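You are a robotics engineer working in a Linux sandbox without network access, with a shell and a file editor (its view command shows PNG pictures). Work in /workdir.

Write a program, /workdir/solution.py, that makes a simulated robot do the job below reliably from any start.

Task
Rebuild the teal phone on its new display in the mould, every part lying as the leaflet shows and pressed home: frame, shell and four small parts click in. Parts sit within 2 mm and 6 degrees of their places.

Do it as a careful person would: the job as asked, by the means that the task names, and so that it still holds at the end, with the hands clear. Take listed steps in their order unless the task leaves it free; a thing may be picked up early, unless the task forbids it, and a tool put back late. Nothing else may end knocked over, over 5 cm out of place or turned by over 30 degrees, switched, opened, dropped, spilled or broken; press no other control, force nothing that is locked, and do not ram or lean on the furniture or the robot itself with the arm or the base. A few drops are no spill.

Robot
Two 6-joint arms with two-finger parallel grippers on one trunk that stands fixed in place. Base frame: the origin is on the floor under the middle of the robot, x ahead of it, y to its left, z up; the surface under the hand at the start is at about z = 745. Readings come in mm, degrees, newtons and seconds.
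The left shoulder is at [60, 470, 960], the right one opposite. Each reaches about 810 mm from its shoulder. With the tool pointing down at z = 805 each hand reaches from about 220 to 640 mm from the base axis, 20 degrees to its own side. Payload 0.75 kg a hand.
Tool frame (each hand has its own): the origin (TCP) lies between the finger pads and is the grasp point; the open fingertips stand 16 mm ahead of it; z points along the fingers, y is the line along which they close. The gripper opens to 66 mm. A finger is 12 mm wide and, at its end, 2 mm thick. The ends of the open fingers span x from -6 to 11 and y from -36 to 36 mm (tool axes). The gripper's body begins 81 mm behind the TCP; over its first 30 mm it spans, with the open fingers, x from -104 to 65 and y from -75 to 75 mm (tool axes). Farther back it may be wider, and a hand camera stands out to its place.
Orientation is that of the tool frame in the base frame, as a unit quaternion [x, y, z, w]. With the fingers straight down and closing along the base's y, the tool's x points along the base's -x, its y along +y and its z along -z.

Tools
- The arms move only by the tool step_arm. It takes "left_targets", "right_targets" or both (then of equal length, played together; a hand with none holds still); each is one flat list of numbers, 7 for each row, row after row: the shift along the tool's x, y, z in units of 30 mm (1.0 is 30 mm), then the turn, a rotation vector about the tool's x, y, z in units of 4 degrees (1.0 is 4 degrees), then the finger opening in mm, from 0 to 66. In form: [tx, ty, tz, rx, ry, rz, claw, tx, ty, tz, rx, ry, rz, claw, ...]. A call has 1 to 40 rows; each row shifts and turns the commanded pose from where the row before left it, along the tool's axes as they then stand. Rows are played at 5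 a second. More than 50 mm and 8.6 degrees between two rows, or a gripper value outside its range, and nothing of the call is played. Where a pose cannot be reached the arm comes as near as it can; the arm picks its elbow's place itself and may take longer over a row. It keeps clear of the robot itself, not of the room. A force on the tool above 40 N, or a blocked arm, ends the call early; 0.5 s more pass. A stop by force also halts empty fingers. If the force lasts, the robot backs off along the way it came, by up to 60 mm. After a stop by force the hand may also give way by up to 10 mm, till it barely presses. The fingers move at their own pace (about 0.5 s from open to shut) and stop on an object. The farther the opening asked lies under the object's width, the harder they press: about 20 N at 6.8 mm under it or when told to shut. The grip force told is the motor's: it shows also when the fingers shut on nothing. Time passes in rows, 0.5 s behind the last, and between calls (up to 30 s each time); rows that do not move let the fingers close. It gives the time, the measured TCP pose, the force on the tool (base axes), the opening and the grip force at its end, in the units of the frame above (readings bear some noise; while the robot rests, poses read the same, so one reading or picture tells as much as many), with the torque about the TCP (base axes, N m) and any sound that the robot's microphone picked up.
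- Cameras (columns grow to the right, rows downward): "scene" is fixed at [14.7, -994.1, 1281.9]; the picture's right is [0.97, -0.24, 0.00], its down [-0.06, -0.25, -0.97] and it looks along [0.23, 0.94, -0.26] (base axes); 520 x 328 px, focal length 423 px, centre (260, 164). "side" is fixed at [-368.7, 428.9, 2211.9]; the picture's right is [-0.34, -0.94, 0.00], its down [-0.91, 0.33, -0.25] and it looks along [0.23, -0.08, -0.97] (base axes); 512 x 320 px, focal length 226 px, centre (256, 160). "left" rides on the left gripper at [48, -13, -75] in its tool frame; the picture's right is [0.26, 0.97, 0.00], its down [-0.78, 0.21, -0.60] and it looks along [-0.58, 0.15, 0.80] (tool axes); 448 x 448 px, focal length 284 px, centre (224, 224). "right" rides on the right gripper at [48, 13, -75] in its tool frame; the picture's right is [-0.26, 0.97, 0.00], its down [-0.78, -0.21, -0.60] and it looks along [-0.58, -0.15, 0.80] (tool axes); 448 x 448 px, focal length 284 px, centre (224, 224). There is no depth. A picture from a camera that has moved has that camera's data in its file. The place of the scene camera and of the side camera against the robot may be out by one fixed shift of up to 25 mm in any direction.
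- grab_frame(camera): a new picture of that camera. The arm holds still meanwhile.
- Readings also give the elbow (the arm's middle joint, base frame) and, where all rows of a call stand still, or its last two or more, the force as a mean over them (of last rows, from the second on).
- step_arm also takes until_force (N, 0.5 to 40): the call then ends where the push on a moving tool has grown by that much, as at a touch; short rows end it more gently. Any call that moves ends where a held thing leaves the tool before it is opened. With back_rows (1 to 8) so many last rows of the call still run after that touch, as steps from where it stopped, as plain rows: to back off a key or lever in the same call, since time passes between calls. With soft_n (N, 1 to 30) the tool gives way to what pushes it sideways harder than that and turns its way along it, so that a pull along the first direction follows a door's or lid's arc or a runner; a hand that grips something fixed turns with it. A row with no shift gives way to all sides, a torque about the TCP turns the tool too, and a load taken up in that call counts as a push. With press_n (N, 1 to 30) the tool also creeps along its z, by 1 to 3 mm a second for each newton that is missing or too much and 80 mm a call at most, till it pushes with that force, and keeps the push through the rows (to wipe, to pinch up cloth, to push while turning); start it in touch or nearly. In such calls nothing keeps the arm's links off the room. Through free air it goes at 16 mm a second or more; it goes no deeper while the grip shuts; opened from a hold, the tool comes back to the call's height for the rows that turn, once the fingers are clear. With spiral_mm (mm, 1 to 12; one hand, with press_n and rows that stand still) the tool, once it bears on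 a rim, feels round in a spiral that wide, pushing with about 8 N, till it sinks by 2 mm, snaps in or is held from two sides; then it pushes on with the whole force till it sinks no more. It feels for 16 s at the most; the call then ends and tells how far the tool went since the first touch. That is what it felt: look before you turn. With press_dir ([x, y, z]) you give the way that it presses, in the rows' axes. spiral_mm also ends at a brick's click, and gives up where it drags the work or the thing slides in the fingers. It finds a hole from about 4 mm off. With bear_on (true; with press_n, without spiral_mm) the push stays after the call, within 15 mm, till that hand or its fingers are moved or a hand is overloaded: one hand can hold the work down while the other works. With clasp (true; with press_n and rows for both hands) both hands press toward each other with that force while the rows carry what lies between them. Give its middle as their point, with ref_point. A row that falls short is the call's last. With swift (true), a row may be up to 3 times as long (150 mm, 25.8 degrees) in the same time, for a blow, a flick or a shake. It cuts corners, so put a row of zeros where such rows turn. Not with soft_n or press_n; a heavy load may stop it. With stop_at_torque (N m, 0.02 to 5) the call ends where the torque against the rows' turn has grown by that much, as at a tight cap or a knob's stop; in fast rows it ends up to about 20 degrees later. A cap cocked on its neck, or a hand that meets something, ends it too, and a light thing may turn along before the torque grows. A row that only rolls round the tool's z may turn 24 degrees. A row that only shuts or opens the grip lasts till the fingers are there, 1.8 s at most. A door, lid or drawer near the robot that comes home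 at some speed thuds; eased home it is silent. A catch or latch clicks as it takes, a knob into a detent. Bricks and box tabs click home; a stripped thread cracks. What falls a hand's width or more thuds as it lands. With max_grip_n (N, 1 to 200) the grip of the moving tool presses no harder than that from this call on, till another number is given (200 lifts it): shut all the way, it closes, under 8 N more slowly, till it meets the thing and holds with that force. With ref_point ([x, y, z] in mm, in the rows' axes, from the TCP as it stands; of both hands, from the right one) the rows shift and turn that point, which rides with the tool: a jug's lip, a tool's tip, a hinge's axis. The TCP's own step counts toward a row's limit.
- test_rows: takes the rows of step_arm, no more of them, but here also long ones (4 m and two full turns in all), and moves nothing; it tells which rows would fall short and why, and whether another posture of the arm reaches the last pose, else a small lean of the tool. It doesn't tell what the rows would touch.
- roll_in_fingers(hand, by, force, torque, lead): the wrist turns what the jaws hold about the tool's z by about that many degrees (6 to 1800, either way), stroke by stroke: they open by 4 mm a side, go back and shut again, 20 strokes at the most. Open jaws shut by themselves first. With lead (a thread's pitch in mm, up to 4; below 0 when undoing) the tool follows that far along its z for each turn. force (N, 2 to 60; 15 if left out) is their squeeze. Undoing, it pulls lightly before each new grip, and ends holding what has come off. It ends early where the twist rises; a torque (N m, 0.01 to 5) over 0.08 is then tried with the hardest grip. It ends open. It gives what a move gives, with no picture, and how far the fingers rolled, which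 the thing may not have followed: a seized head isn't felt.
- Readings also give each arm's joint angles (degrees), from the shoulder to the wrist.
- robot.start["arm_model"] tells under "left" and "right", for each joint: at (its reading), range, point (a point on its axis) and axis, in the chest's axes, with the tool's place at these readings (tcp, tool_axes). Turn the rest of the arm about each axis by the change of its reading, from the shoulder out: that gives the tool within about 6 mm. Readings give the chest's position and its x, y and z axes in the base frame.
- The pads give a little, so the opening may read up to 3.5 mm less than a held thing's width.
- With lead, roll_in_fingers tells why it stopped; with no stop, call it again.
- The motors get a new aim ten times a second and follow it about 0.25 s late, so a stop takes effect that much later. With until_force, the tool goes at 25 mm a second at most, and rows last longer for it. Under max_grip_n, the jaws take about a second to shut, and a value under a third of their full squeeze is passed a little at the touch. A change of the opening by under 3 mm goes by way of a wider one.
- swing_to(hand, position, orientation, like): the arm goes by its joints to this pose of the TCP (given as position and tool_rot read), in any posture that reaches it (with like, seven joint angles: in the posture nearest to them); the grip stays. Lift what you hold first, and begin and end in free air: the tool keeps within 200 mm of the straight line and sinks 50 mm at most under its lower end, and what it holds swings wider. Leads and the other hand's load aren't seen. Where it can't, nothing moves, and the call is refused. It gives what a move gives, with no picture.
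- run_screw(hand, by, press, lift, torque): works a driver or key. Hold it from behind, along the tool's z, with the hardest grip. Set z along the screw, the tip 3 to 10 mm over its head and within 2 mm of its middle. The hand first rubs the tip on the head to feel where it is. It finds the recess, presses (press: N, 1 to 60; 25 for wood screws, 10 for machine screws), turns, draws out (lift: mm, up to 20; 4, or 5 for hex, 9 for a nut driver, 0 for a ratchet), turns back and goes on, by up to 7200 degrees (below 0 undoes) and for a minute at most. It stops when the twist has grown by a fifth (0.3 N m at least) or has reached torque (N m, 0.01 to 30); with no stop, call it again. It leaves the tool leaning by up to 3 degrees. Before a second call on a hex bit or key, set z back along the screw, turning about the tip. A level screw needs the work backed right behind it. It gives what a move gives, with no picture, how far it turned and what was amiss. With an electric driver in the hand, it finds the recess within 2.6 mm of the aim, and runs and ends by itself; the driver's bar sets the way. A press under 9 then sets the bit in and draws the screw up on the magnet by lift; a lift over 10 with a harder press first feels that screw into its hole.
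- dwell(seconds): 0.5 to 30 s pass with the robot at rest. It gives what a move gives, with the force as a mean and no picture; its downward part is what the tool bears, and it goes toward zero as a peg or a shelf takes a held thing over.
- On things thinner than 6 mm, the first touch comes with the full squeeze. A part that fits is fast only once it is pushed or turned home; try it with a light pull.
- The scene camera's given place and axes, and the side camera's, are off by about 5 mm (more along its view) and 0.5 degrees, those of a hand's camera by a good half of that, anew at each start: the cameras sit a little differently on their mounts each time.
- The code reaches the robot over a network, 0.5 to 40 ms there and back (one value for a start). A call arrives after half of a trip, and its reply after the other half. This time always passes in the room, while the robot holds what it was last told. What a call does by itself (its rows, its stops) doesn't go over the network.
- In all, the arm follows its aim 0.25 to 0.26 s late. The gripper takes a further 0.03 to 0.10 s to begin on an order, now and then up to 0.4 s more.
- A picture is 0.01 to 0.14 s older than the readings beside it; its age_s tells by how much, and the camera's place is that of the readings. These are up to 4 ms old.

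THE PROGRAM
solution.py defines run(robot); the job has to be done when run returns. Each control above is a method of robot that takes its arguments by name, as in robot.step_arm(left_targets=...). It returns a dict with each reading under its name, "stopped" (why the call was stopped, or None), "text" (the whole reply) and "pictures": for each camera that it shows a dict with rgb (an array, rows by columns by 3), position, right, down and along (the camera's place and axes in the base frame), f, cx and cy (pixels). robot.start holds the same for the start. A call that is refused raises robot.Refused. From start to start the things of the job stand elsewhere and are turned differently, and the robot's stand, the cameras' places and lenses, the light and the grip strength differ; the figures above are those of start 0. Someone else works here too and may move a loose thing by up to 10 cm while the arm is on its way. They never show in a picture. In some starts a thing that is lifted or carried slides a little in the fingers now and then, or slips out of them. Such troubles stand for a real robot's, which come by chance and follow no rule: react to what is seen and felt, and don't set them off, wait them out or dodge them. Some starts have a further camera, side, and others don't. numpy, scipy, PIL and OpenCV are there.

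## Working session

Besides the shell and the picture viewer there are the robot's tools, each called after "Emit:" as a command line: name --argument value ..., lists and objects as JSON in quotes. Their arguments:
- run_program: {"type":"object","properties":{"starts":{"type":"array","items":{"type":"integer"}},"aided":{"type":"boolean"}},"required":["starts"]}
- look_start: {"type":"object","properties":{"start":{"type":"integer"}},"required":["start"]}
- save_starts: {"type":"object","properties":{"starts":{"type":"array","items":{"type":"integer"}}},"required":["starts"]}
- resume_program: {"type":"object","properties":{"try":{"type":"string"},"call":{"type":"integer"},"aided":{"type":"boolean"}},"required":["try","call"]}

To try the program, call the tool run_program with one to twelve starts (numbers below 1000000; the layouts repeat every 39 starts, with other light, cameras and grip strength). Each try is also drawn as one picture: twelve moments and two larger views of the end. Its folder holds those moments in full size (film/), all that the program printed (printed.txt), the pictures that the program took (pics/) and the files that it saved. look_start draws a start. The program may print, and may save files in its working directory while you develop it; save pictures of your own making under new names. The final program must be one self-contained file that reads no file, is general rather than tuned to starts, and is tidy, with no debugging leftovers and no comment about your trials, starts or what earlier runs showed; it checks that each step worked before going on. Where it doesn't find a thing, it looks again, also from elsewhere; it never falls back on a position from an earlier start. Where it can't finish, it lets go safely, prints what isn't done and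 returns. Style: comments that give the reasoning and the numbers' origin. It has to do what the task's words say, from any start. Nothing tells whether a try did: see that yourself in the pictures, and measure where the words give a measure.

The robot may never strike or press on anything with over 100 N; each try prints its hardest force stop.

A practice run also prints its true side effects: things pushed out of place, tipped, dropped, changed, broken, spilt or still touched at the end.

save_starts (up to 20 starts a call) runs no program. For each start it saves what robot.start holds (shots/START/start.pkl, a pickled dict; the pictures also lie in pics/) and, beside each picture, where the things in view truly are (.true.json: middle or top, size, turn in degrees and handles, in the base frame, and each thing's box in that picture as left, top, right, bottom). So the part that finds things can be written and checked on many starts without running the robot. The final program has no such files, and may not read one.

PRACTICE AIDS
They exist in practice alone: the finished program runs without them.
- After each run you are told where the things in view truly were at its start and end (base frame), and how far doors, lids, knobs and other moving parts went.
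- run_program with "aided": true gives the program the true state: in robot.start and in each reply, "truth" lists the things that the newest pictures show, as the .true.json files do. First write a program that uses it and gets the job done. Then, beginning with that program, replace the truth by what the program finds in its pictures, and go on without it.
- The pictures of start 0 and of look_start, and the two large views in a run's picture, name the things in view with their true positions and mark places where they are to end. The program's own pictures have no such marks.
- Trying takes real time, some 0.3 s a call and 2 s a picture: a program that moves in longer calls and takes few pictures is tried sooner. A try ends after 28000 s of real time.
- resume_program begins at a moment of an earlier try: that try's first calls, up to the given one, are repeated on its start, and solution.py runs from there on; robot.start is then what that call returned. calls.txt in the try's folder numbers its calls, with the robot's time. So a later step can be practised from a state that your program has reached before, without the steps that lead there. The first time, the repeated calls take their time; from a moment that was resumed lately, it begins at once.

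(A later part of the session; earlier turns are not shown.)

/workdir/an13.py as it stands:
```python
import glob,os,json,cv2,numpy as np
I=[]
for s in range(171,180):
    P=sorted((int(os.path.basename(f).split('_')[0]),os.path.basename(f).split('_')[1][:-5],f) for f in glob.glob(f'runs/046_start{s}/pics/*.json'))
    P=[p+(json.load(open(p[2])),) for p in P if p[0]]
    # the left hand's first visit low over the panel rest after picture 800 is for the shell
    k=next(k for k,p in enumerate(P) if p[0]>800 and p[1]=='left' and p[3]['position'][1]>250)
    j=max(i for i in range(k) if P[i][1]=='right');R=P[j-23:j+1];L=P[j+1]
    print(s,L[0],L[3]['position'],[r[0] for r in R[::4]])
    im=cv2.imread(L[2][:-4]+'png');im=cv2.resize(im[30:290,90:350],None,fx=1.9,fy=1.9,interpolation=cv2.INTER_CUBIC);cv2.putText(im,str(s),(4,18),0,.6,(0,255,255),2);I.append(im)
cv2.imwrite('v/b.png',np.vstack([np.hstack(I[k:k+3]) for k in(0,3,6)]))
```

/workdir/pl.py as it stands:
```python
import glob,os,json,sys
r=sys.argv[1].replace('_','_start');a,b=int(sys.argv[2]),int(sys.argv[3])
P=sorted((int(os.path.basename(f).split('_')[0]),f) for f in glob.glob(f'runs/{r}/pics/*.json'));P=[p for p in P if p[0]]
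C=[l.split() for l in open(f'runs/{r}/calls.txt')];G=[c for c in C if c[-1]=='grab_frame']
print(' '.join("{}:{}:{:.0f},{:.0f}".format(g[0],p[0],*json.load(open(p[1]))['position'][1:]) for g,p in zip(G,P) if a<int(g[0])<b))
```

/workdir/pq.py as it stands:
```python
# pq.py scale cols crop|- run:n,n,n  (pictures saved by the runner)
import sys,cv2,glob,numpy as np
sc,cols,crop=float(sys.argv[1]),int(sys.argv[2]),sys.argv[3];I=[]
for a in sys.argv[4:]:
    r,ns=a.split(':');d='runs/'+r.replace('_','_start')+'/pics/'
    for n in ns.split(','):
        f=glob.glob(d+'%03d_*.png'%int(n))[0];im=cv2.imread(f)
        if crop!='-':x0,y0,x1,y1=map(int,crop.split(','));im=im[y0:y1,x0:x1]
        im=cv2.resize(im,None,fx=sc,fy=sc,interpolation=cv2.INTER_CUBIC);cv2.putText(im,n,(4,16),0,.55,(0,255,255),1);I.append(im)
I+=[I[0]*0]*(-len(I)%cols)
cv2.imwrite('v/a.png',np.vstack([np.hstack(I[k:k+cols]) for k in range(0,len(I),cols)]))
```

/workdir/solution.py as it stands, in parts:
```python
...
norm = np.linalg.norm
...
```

View /workdir/v/b.png

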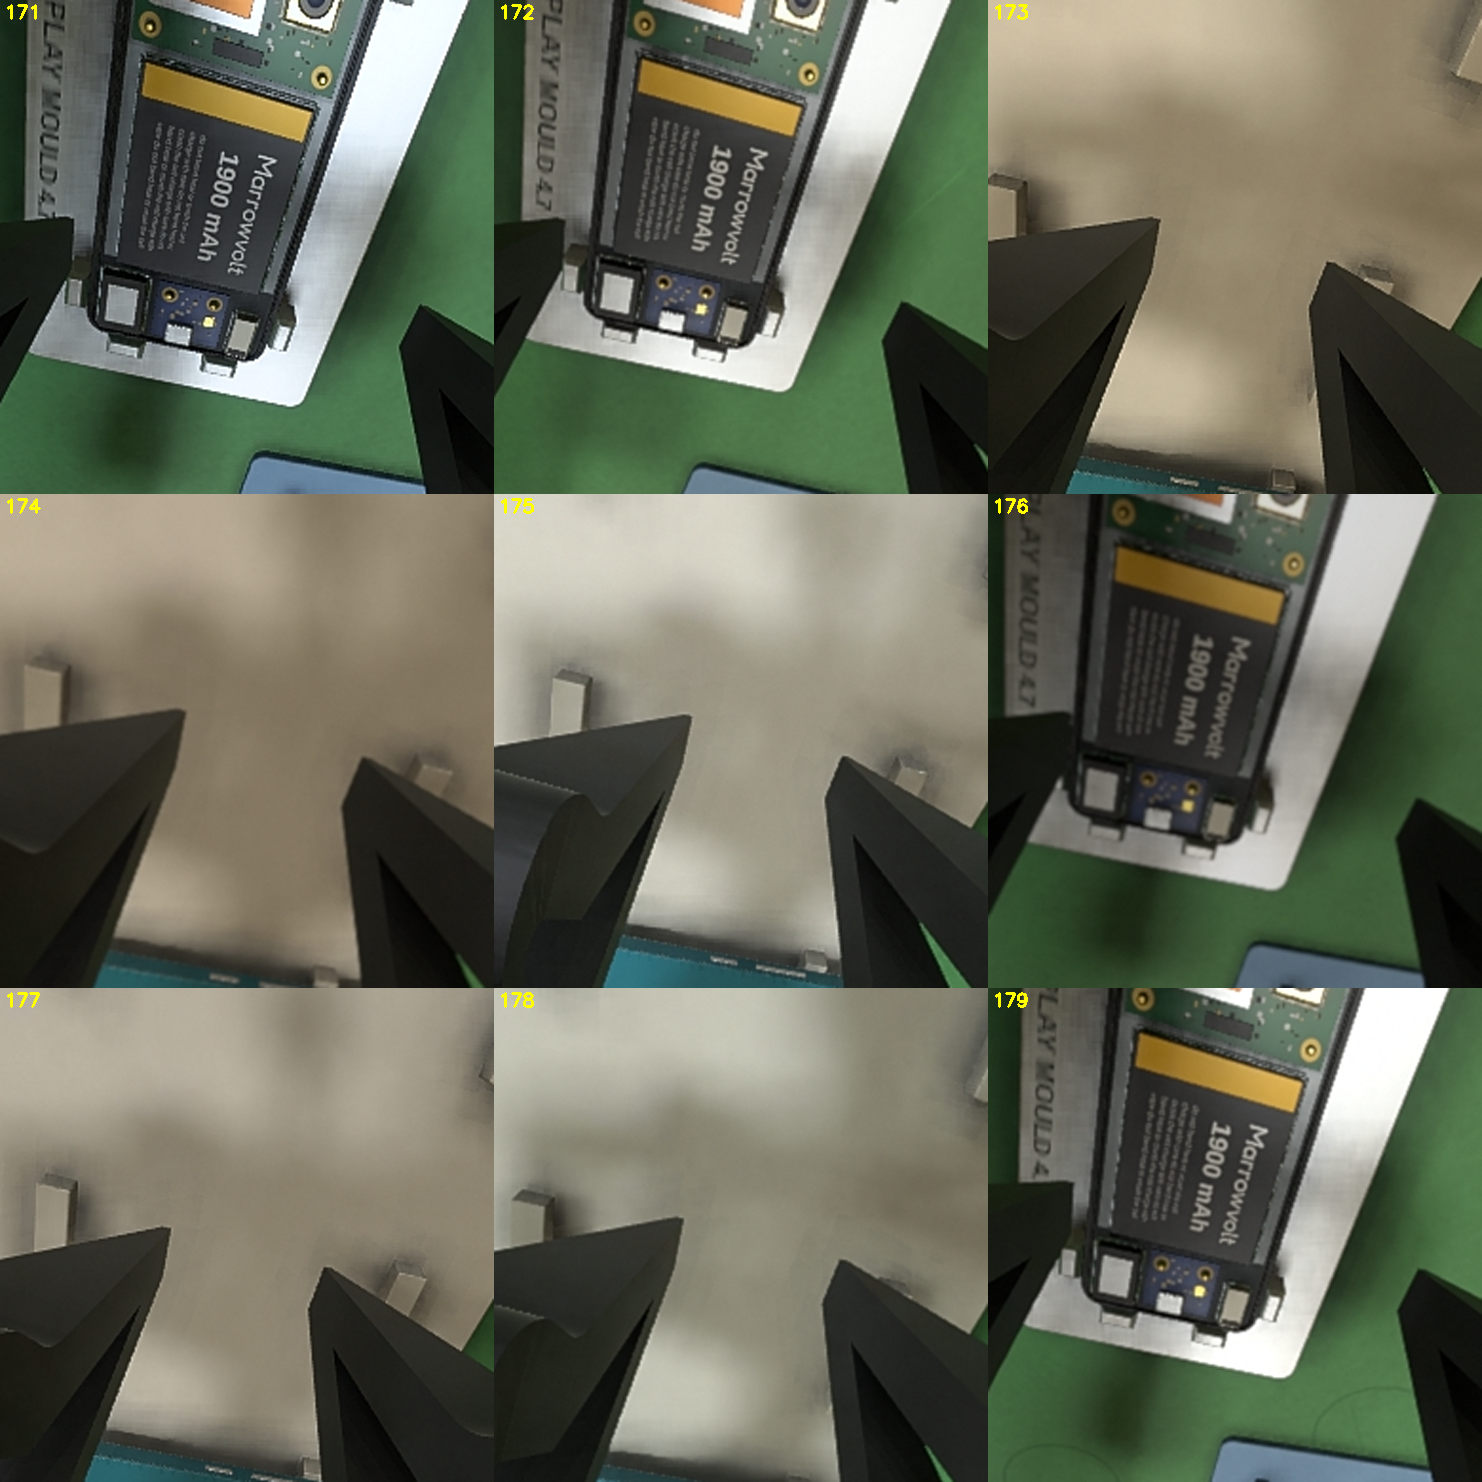

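```bash
cd /workdir; sed -i "s/L=P\[j+1\]/L=next(p for p in P[j+1:] if p[3]['position'][1]<60)/; s/im\[30:290,90:350\],None,fx=1.9,fy=1.9/im[0:240,105:315],None,fx=1.8,fy=1.8/" an13.py
cat >> an13.py <<'E'
E
python3 - <<'E'
s=open('/workdir/an13.py').read()
s=s.replace("I.append(im)","t=cv2.imread(min(R[:13],key=lambda p:p[3]['along'][1])[2][:-4]+'png');t=cv2.resize(t[0:288,80:368],(432,432),interpolation=cv2.INTER_CUBIC);I.append(np.hstack([im,t]))").replace("np.vstack([np.hstack(I[k:k+3]) for k in(0,3,6)])","np.vstack([np.hstack((I+[I[0]*0])[k:k+2]) for k in range(0,10,2)])")
exec(s)
E
python3 pq.py 1 4 - 046_170:1625,1628,1641,1655,1657,1842,1844,1853; python3 pl.py 046_170 1780 1961; sed -n 1559,1575p runs/046_start170/calls.txt | tr '\n' ';'
```

```text
171 1283 [288.2, -2.9, 921.1] [1233, 1241, 1249, 1257, 1266, 1274]
172 1210 [298.1, -0.8, 920.7] [1159, 1167, 1175, 1184, 1192, 1200]
173 1175 [284.1, -0.7, 923.2] [1101, 1109, 1117, 1125, 1134, 1142]
174 1564 [284.5, -4.8, 923.3] [1491, 1499, 1507, 1515, 1524, 1532]
175 2173 [281.8, -7.6, 923.5] [2100, 2108, 2117, 2125, 2133, 2141]
176 1120 [291.4, -1.9, 921.4] [1069, 1077, 1085, 1094, 1102, 1110]
177 1192 [292.5, -13.1, 925.4] [1118, 1127, 1135, 1143, 1151, 1160]
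178 1451 [272.0, -0.5, 924.8] [1378, 1387, 1395, 1403, 1411, 1419]
179 1287 [290.3, 6.3, 921.2] [1236, 1245, 1253, 1261, 1269, 1277]
1781:1851:-85,921 1783:1853:-120,920 1800:1870:-84,919 1802:1872:-120,918 1804:1874:-69,879 1806:1876:-152,879 1808:1878:-56,878 1810:1880:-136,880 1812:1882:-33,878 1814:1884:-112,880 1816:1886:-65,878 1818:1888:-146,881 1822:1892:-82,917 1824:1894:-120,917 1826:1896:-62,880 1828:1899:-142,879 1830:1901:-39,877 1832:1903:-119,879 1834:1905:-53,879 1836:1907:-134,881 1838:1909:-77,875 1840:1911:-156,875 1842:1913:-100,894 1873:1944:176,1051 1875:1946:163,975 1877:1948:117,876 1900:1972:172,1055 1902:1974:158,975 1904:1976:93,867 1935:2007:154,1055 1937:2009:137,978 1940:2012:-315,879 1943:2015:-316,860 1958:2030:-193,1059 1960:2032:-188,982
1559 1524.2 s grab_frame;1560 1525.0 s swing_to;1561 1525.8 s swing_to;1562 1525.8 s grab_frame;1563 1526.7 s swing_to;1564 1527.4 s swing_to;1565 1528.2 s swing_to;1566 1528.9 s swing_to;1567 1529.6 s swing_to;1568 1530.4 s swing_to;1569 1531.9 s step_arm;1570 1532.8 s step_arm;1571 1533.6 s swing_to;1572 1534.4 s swing_to;1573 1535.2 s swing_to;1574 1538.0 s step_arm;1575 1538.0 s grab_frame;
```

View /workdir/v/b.png

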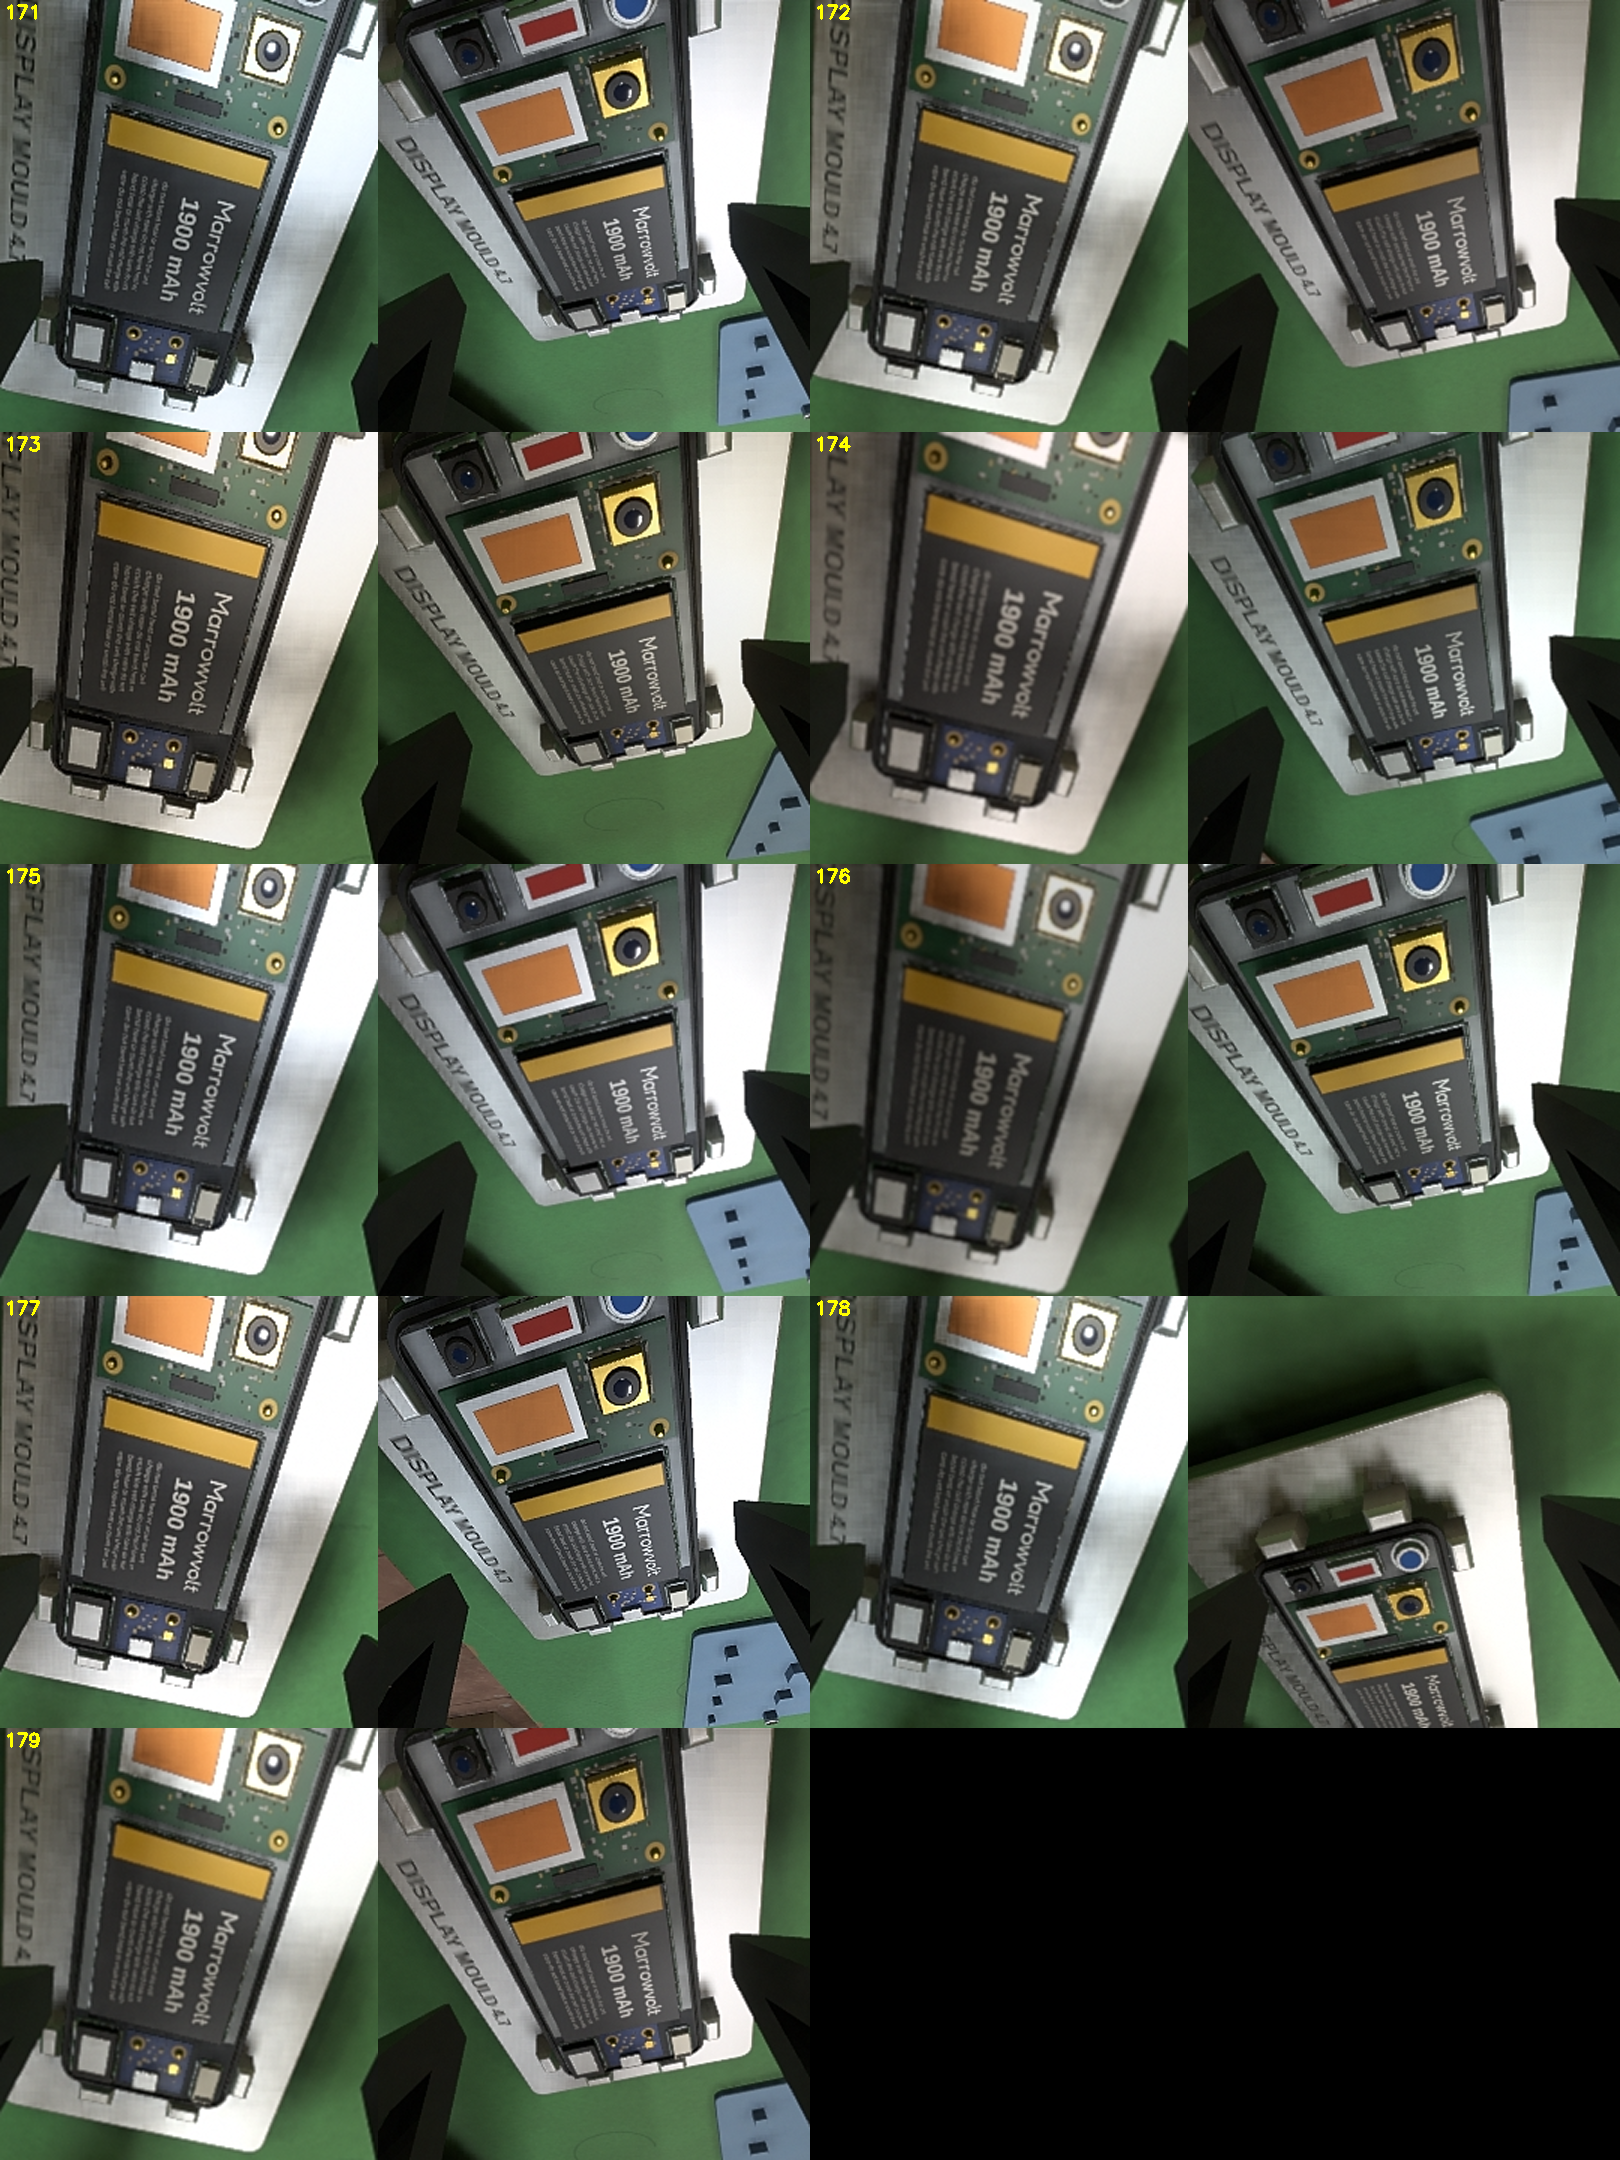

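View /workdir/v/a.png

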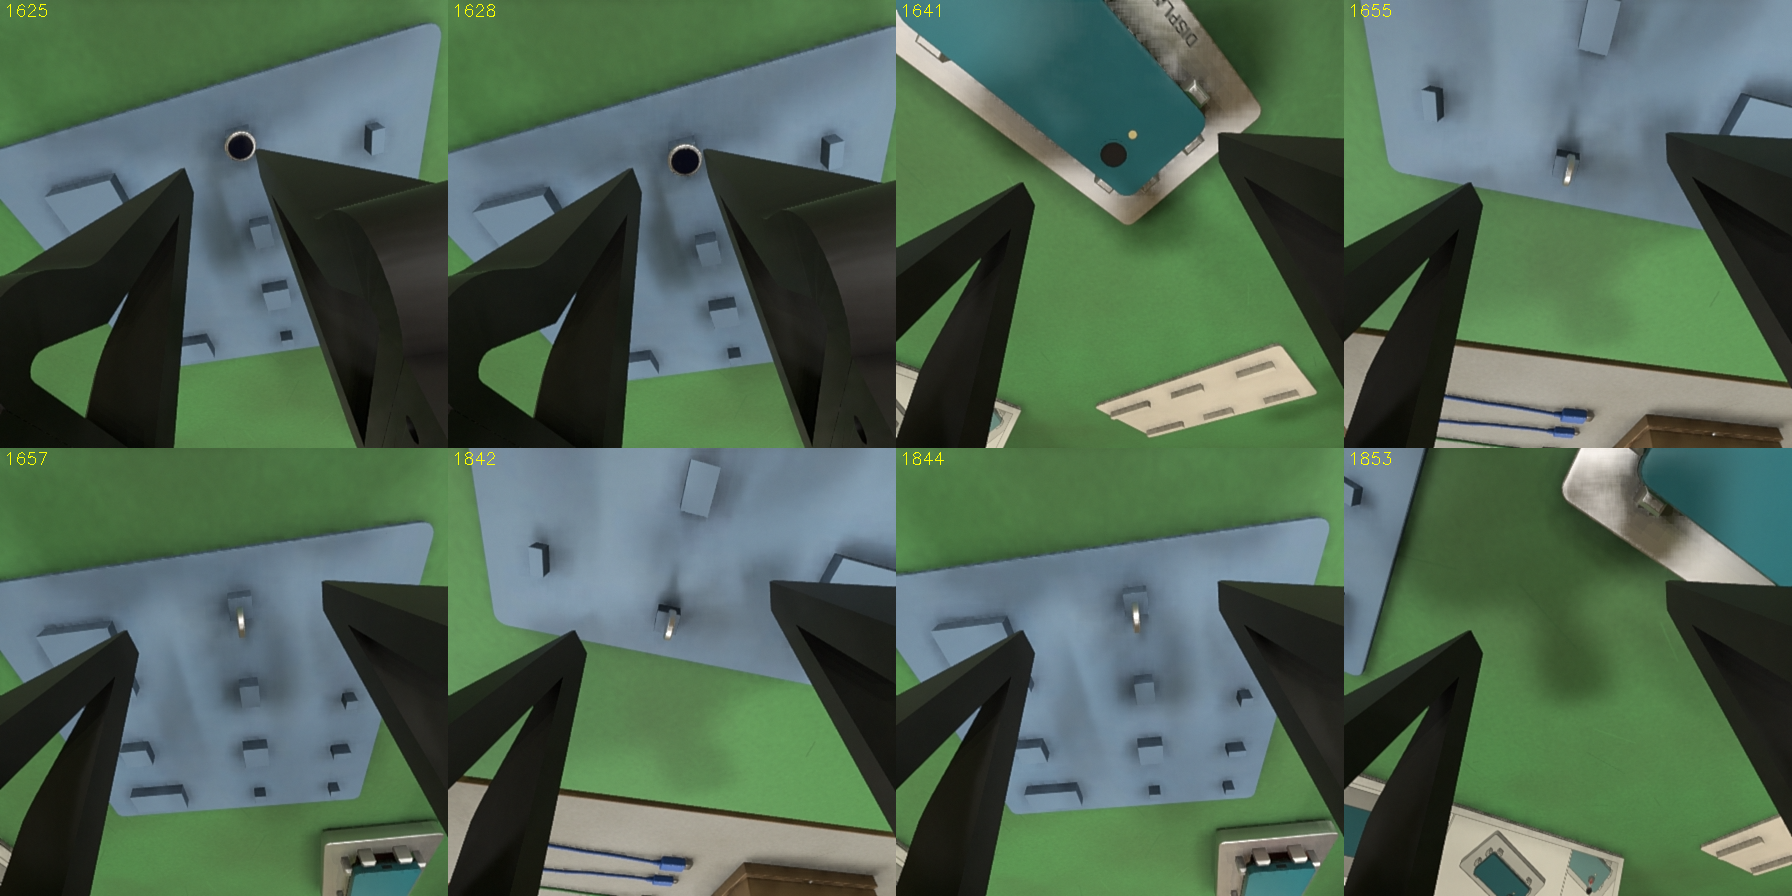

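```bash
cd /workdir; python3 - <<'E'
import numpy as np
# true end values of run 046: shell (x, y, yaw), glass (x, y, yaw), battery (x, y)
D={171:((513,96,-92),(528,135,-106),(512,88)),172:((547,108,-91),(562,147,-92),(546,99)),173:((514,149,-91),(529,188,-103),(513,140)),
174:((562,147,-92),(578,186,-103),(562,139)),175:((515,100,-92),(530,139,-102),(514,91)),176:((514,101,-91),(529,140,-91),(513,92)),
177:((596,102,-92),(612,141,-103),(596,94)),178:((515,103,-92),(530,142,-82),(514,94)),179:((514,152,-92),(529,191,-92),(514,143))}
for s,(p,g,b) in D.items():
    a=np.radians(p[2]);R=np.array([[np.cos(a),-np.sin(a)],[np.sin(a),np.cos(a)]])
    print(s,'glass off %.1f mm, turn %+d'%(np.linalg.norm(p[:2]+R@(-39.5,14)-g[:2]),g[2]-p[2]),'battery off %.1f mm'%np.linalg.norm(p[:2]+R@(8.8,0)-b))
E
cmp solution.py final_v3.py && echo "file is the tested one"; grep -nE "open\(|pickle|imwrite|imread|truth|trial|TODO|debug|start [0-9]|earlier run" solution.py; head -20 solution.py; tail -18 solution.py
```

```text
171 glass off 0.4 mm, turn -14 battery off 1.1 mm
172 glass off 0.4 mm, turn -1 battery off 0.9 mm
173 glass off 0.4 mm, turn -12 battery off 0.9 mm
174 glass off 0.6 mm, turn -11 battery off 0.9 mm
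175 glass off 0.4 mm, turn -10 battery off 0.7 mm
176 glass off 0.4 mm, turn +0 battery off 0.9 mm
177 glass off 0.6 mm, turn -11 battery off 0.9 mm
178 glass off 0.4 mm, turn +10 battery off 0.7 mm
179 glass off 0.4 mm, turn +0 battery off 0.4 mm
file is the tested one
"""Rebuild the teal phone on its new display in the mould.

The arms' readings are off by millimetres and degrees, and the parts' pockets leave about half a millimetre of play.
So every approach is guided by the hand's own camera: drawings of the mould, the rests and the parts are fitted to the
edges in its pictures, which tells both where they are and how far off the readings are.

The mould and the module rest are slid to where the hands reach them well, and back at the end. The left hand fits the
three panels and the right hand the rest, in the leaflet's order. Each part is measured in its place, and each clip is
listened for, before the next is fetched. A part that isn't home is pressed, nudged or set in anew; one that has slipped
is searched for, turned face up if need be, and picked up again.

Lengths are in mm, angles in degrees, forces in newtons and times in seconds.
"""
import copy
from collections import namedtuple
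from contextlib import suppress
from functools import cache
from itertools import islice, product, takewhile

import cv2
            self.persist(self.use, None)


def run(robot):
    job = Job(robot)
    try:
        job.prepare()
        for step in STEPS:
            if step.part == 'shell':
                job.review()
            job.fit(step)
    except Exception as reason:  # whatever has stopped the work, the hands must still let go and get clear
        missing = ', '.join(NAMES[step.part] for step in STEPS if step.part not in job.done)
        print(f'Stopped: {reason!r}. Not done: {missing}.')
    job.finish()
    if len(job.done) == len(STEPS):
        sprung = job.clicks() < sum(step.clicks for step in STEPS)
        print('Not done: a clip has sprung open again.' if sprung else 'The phone is rebuilt, and all its clips hold.')
```

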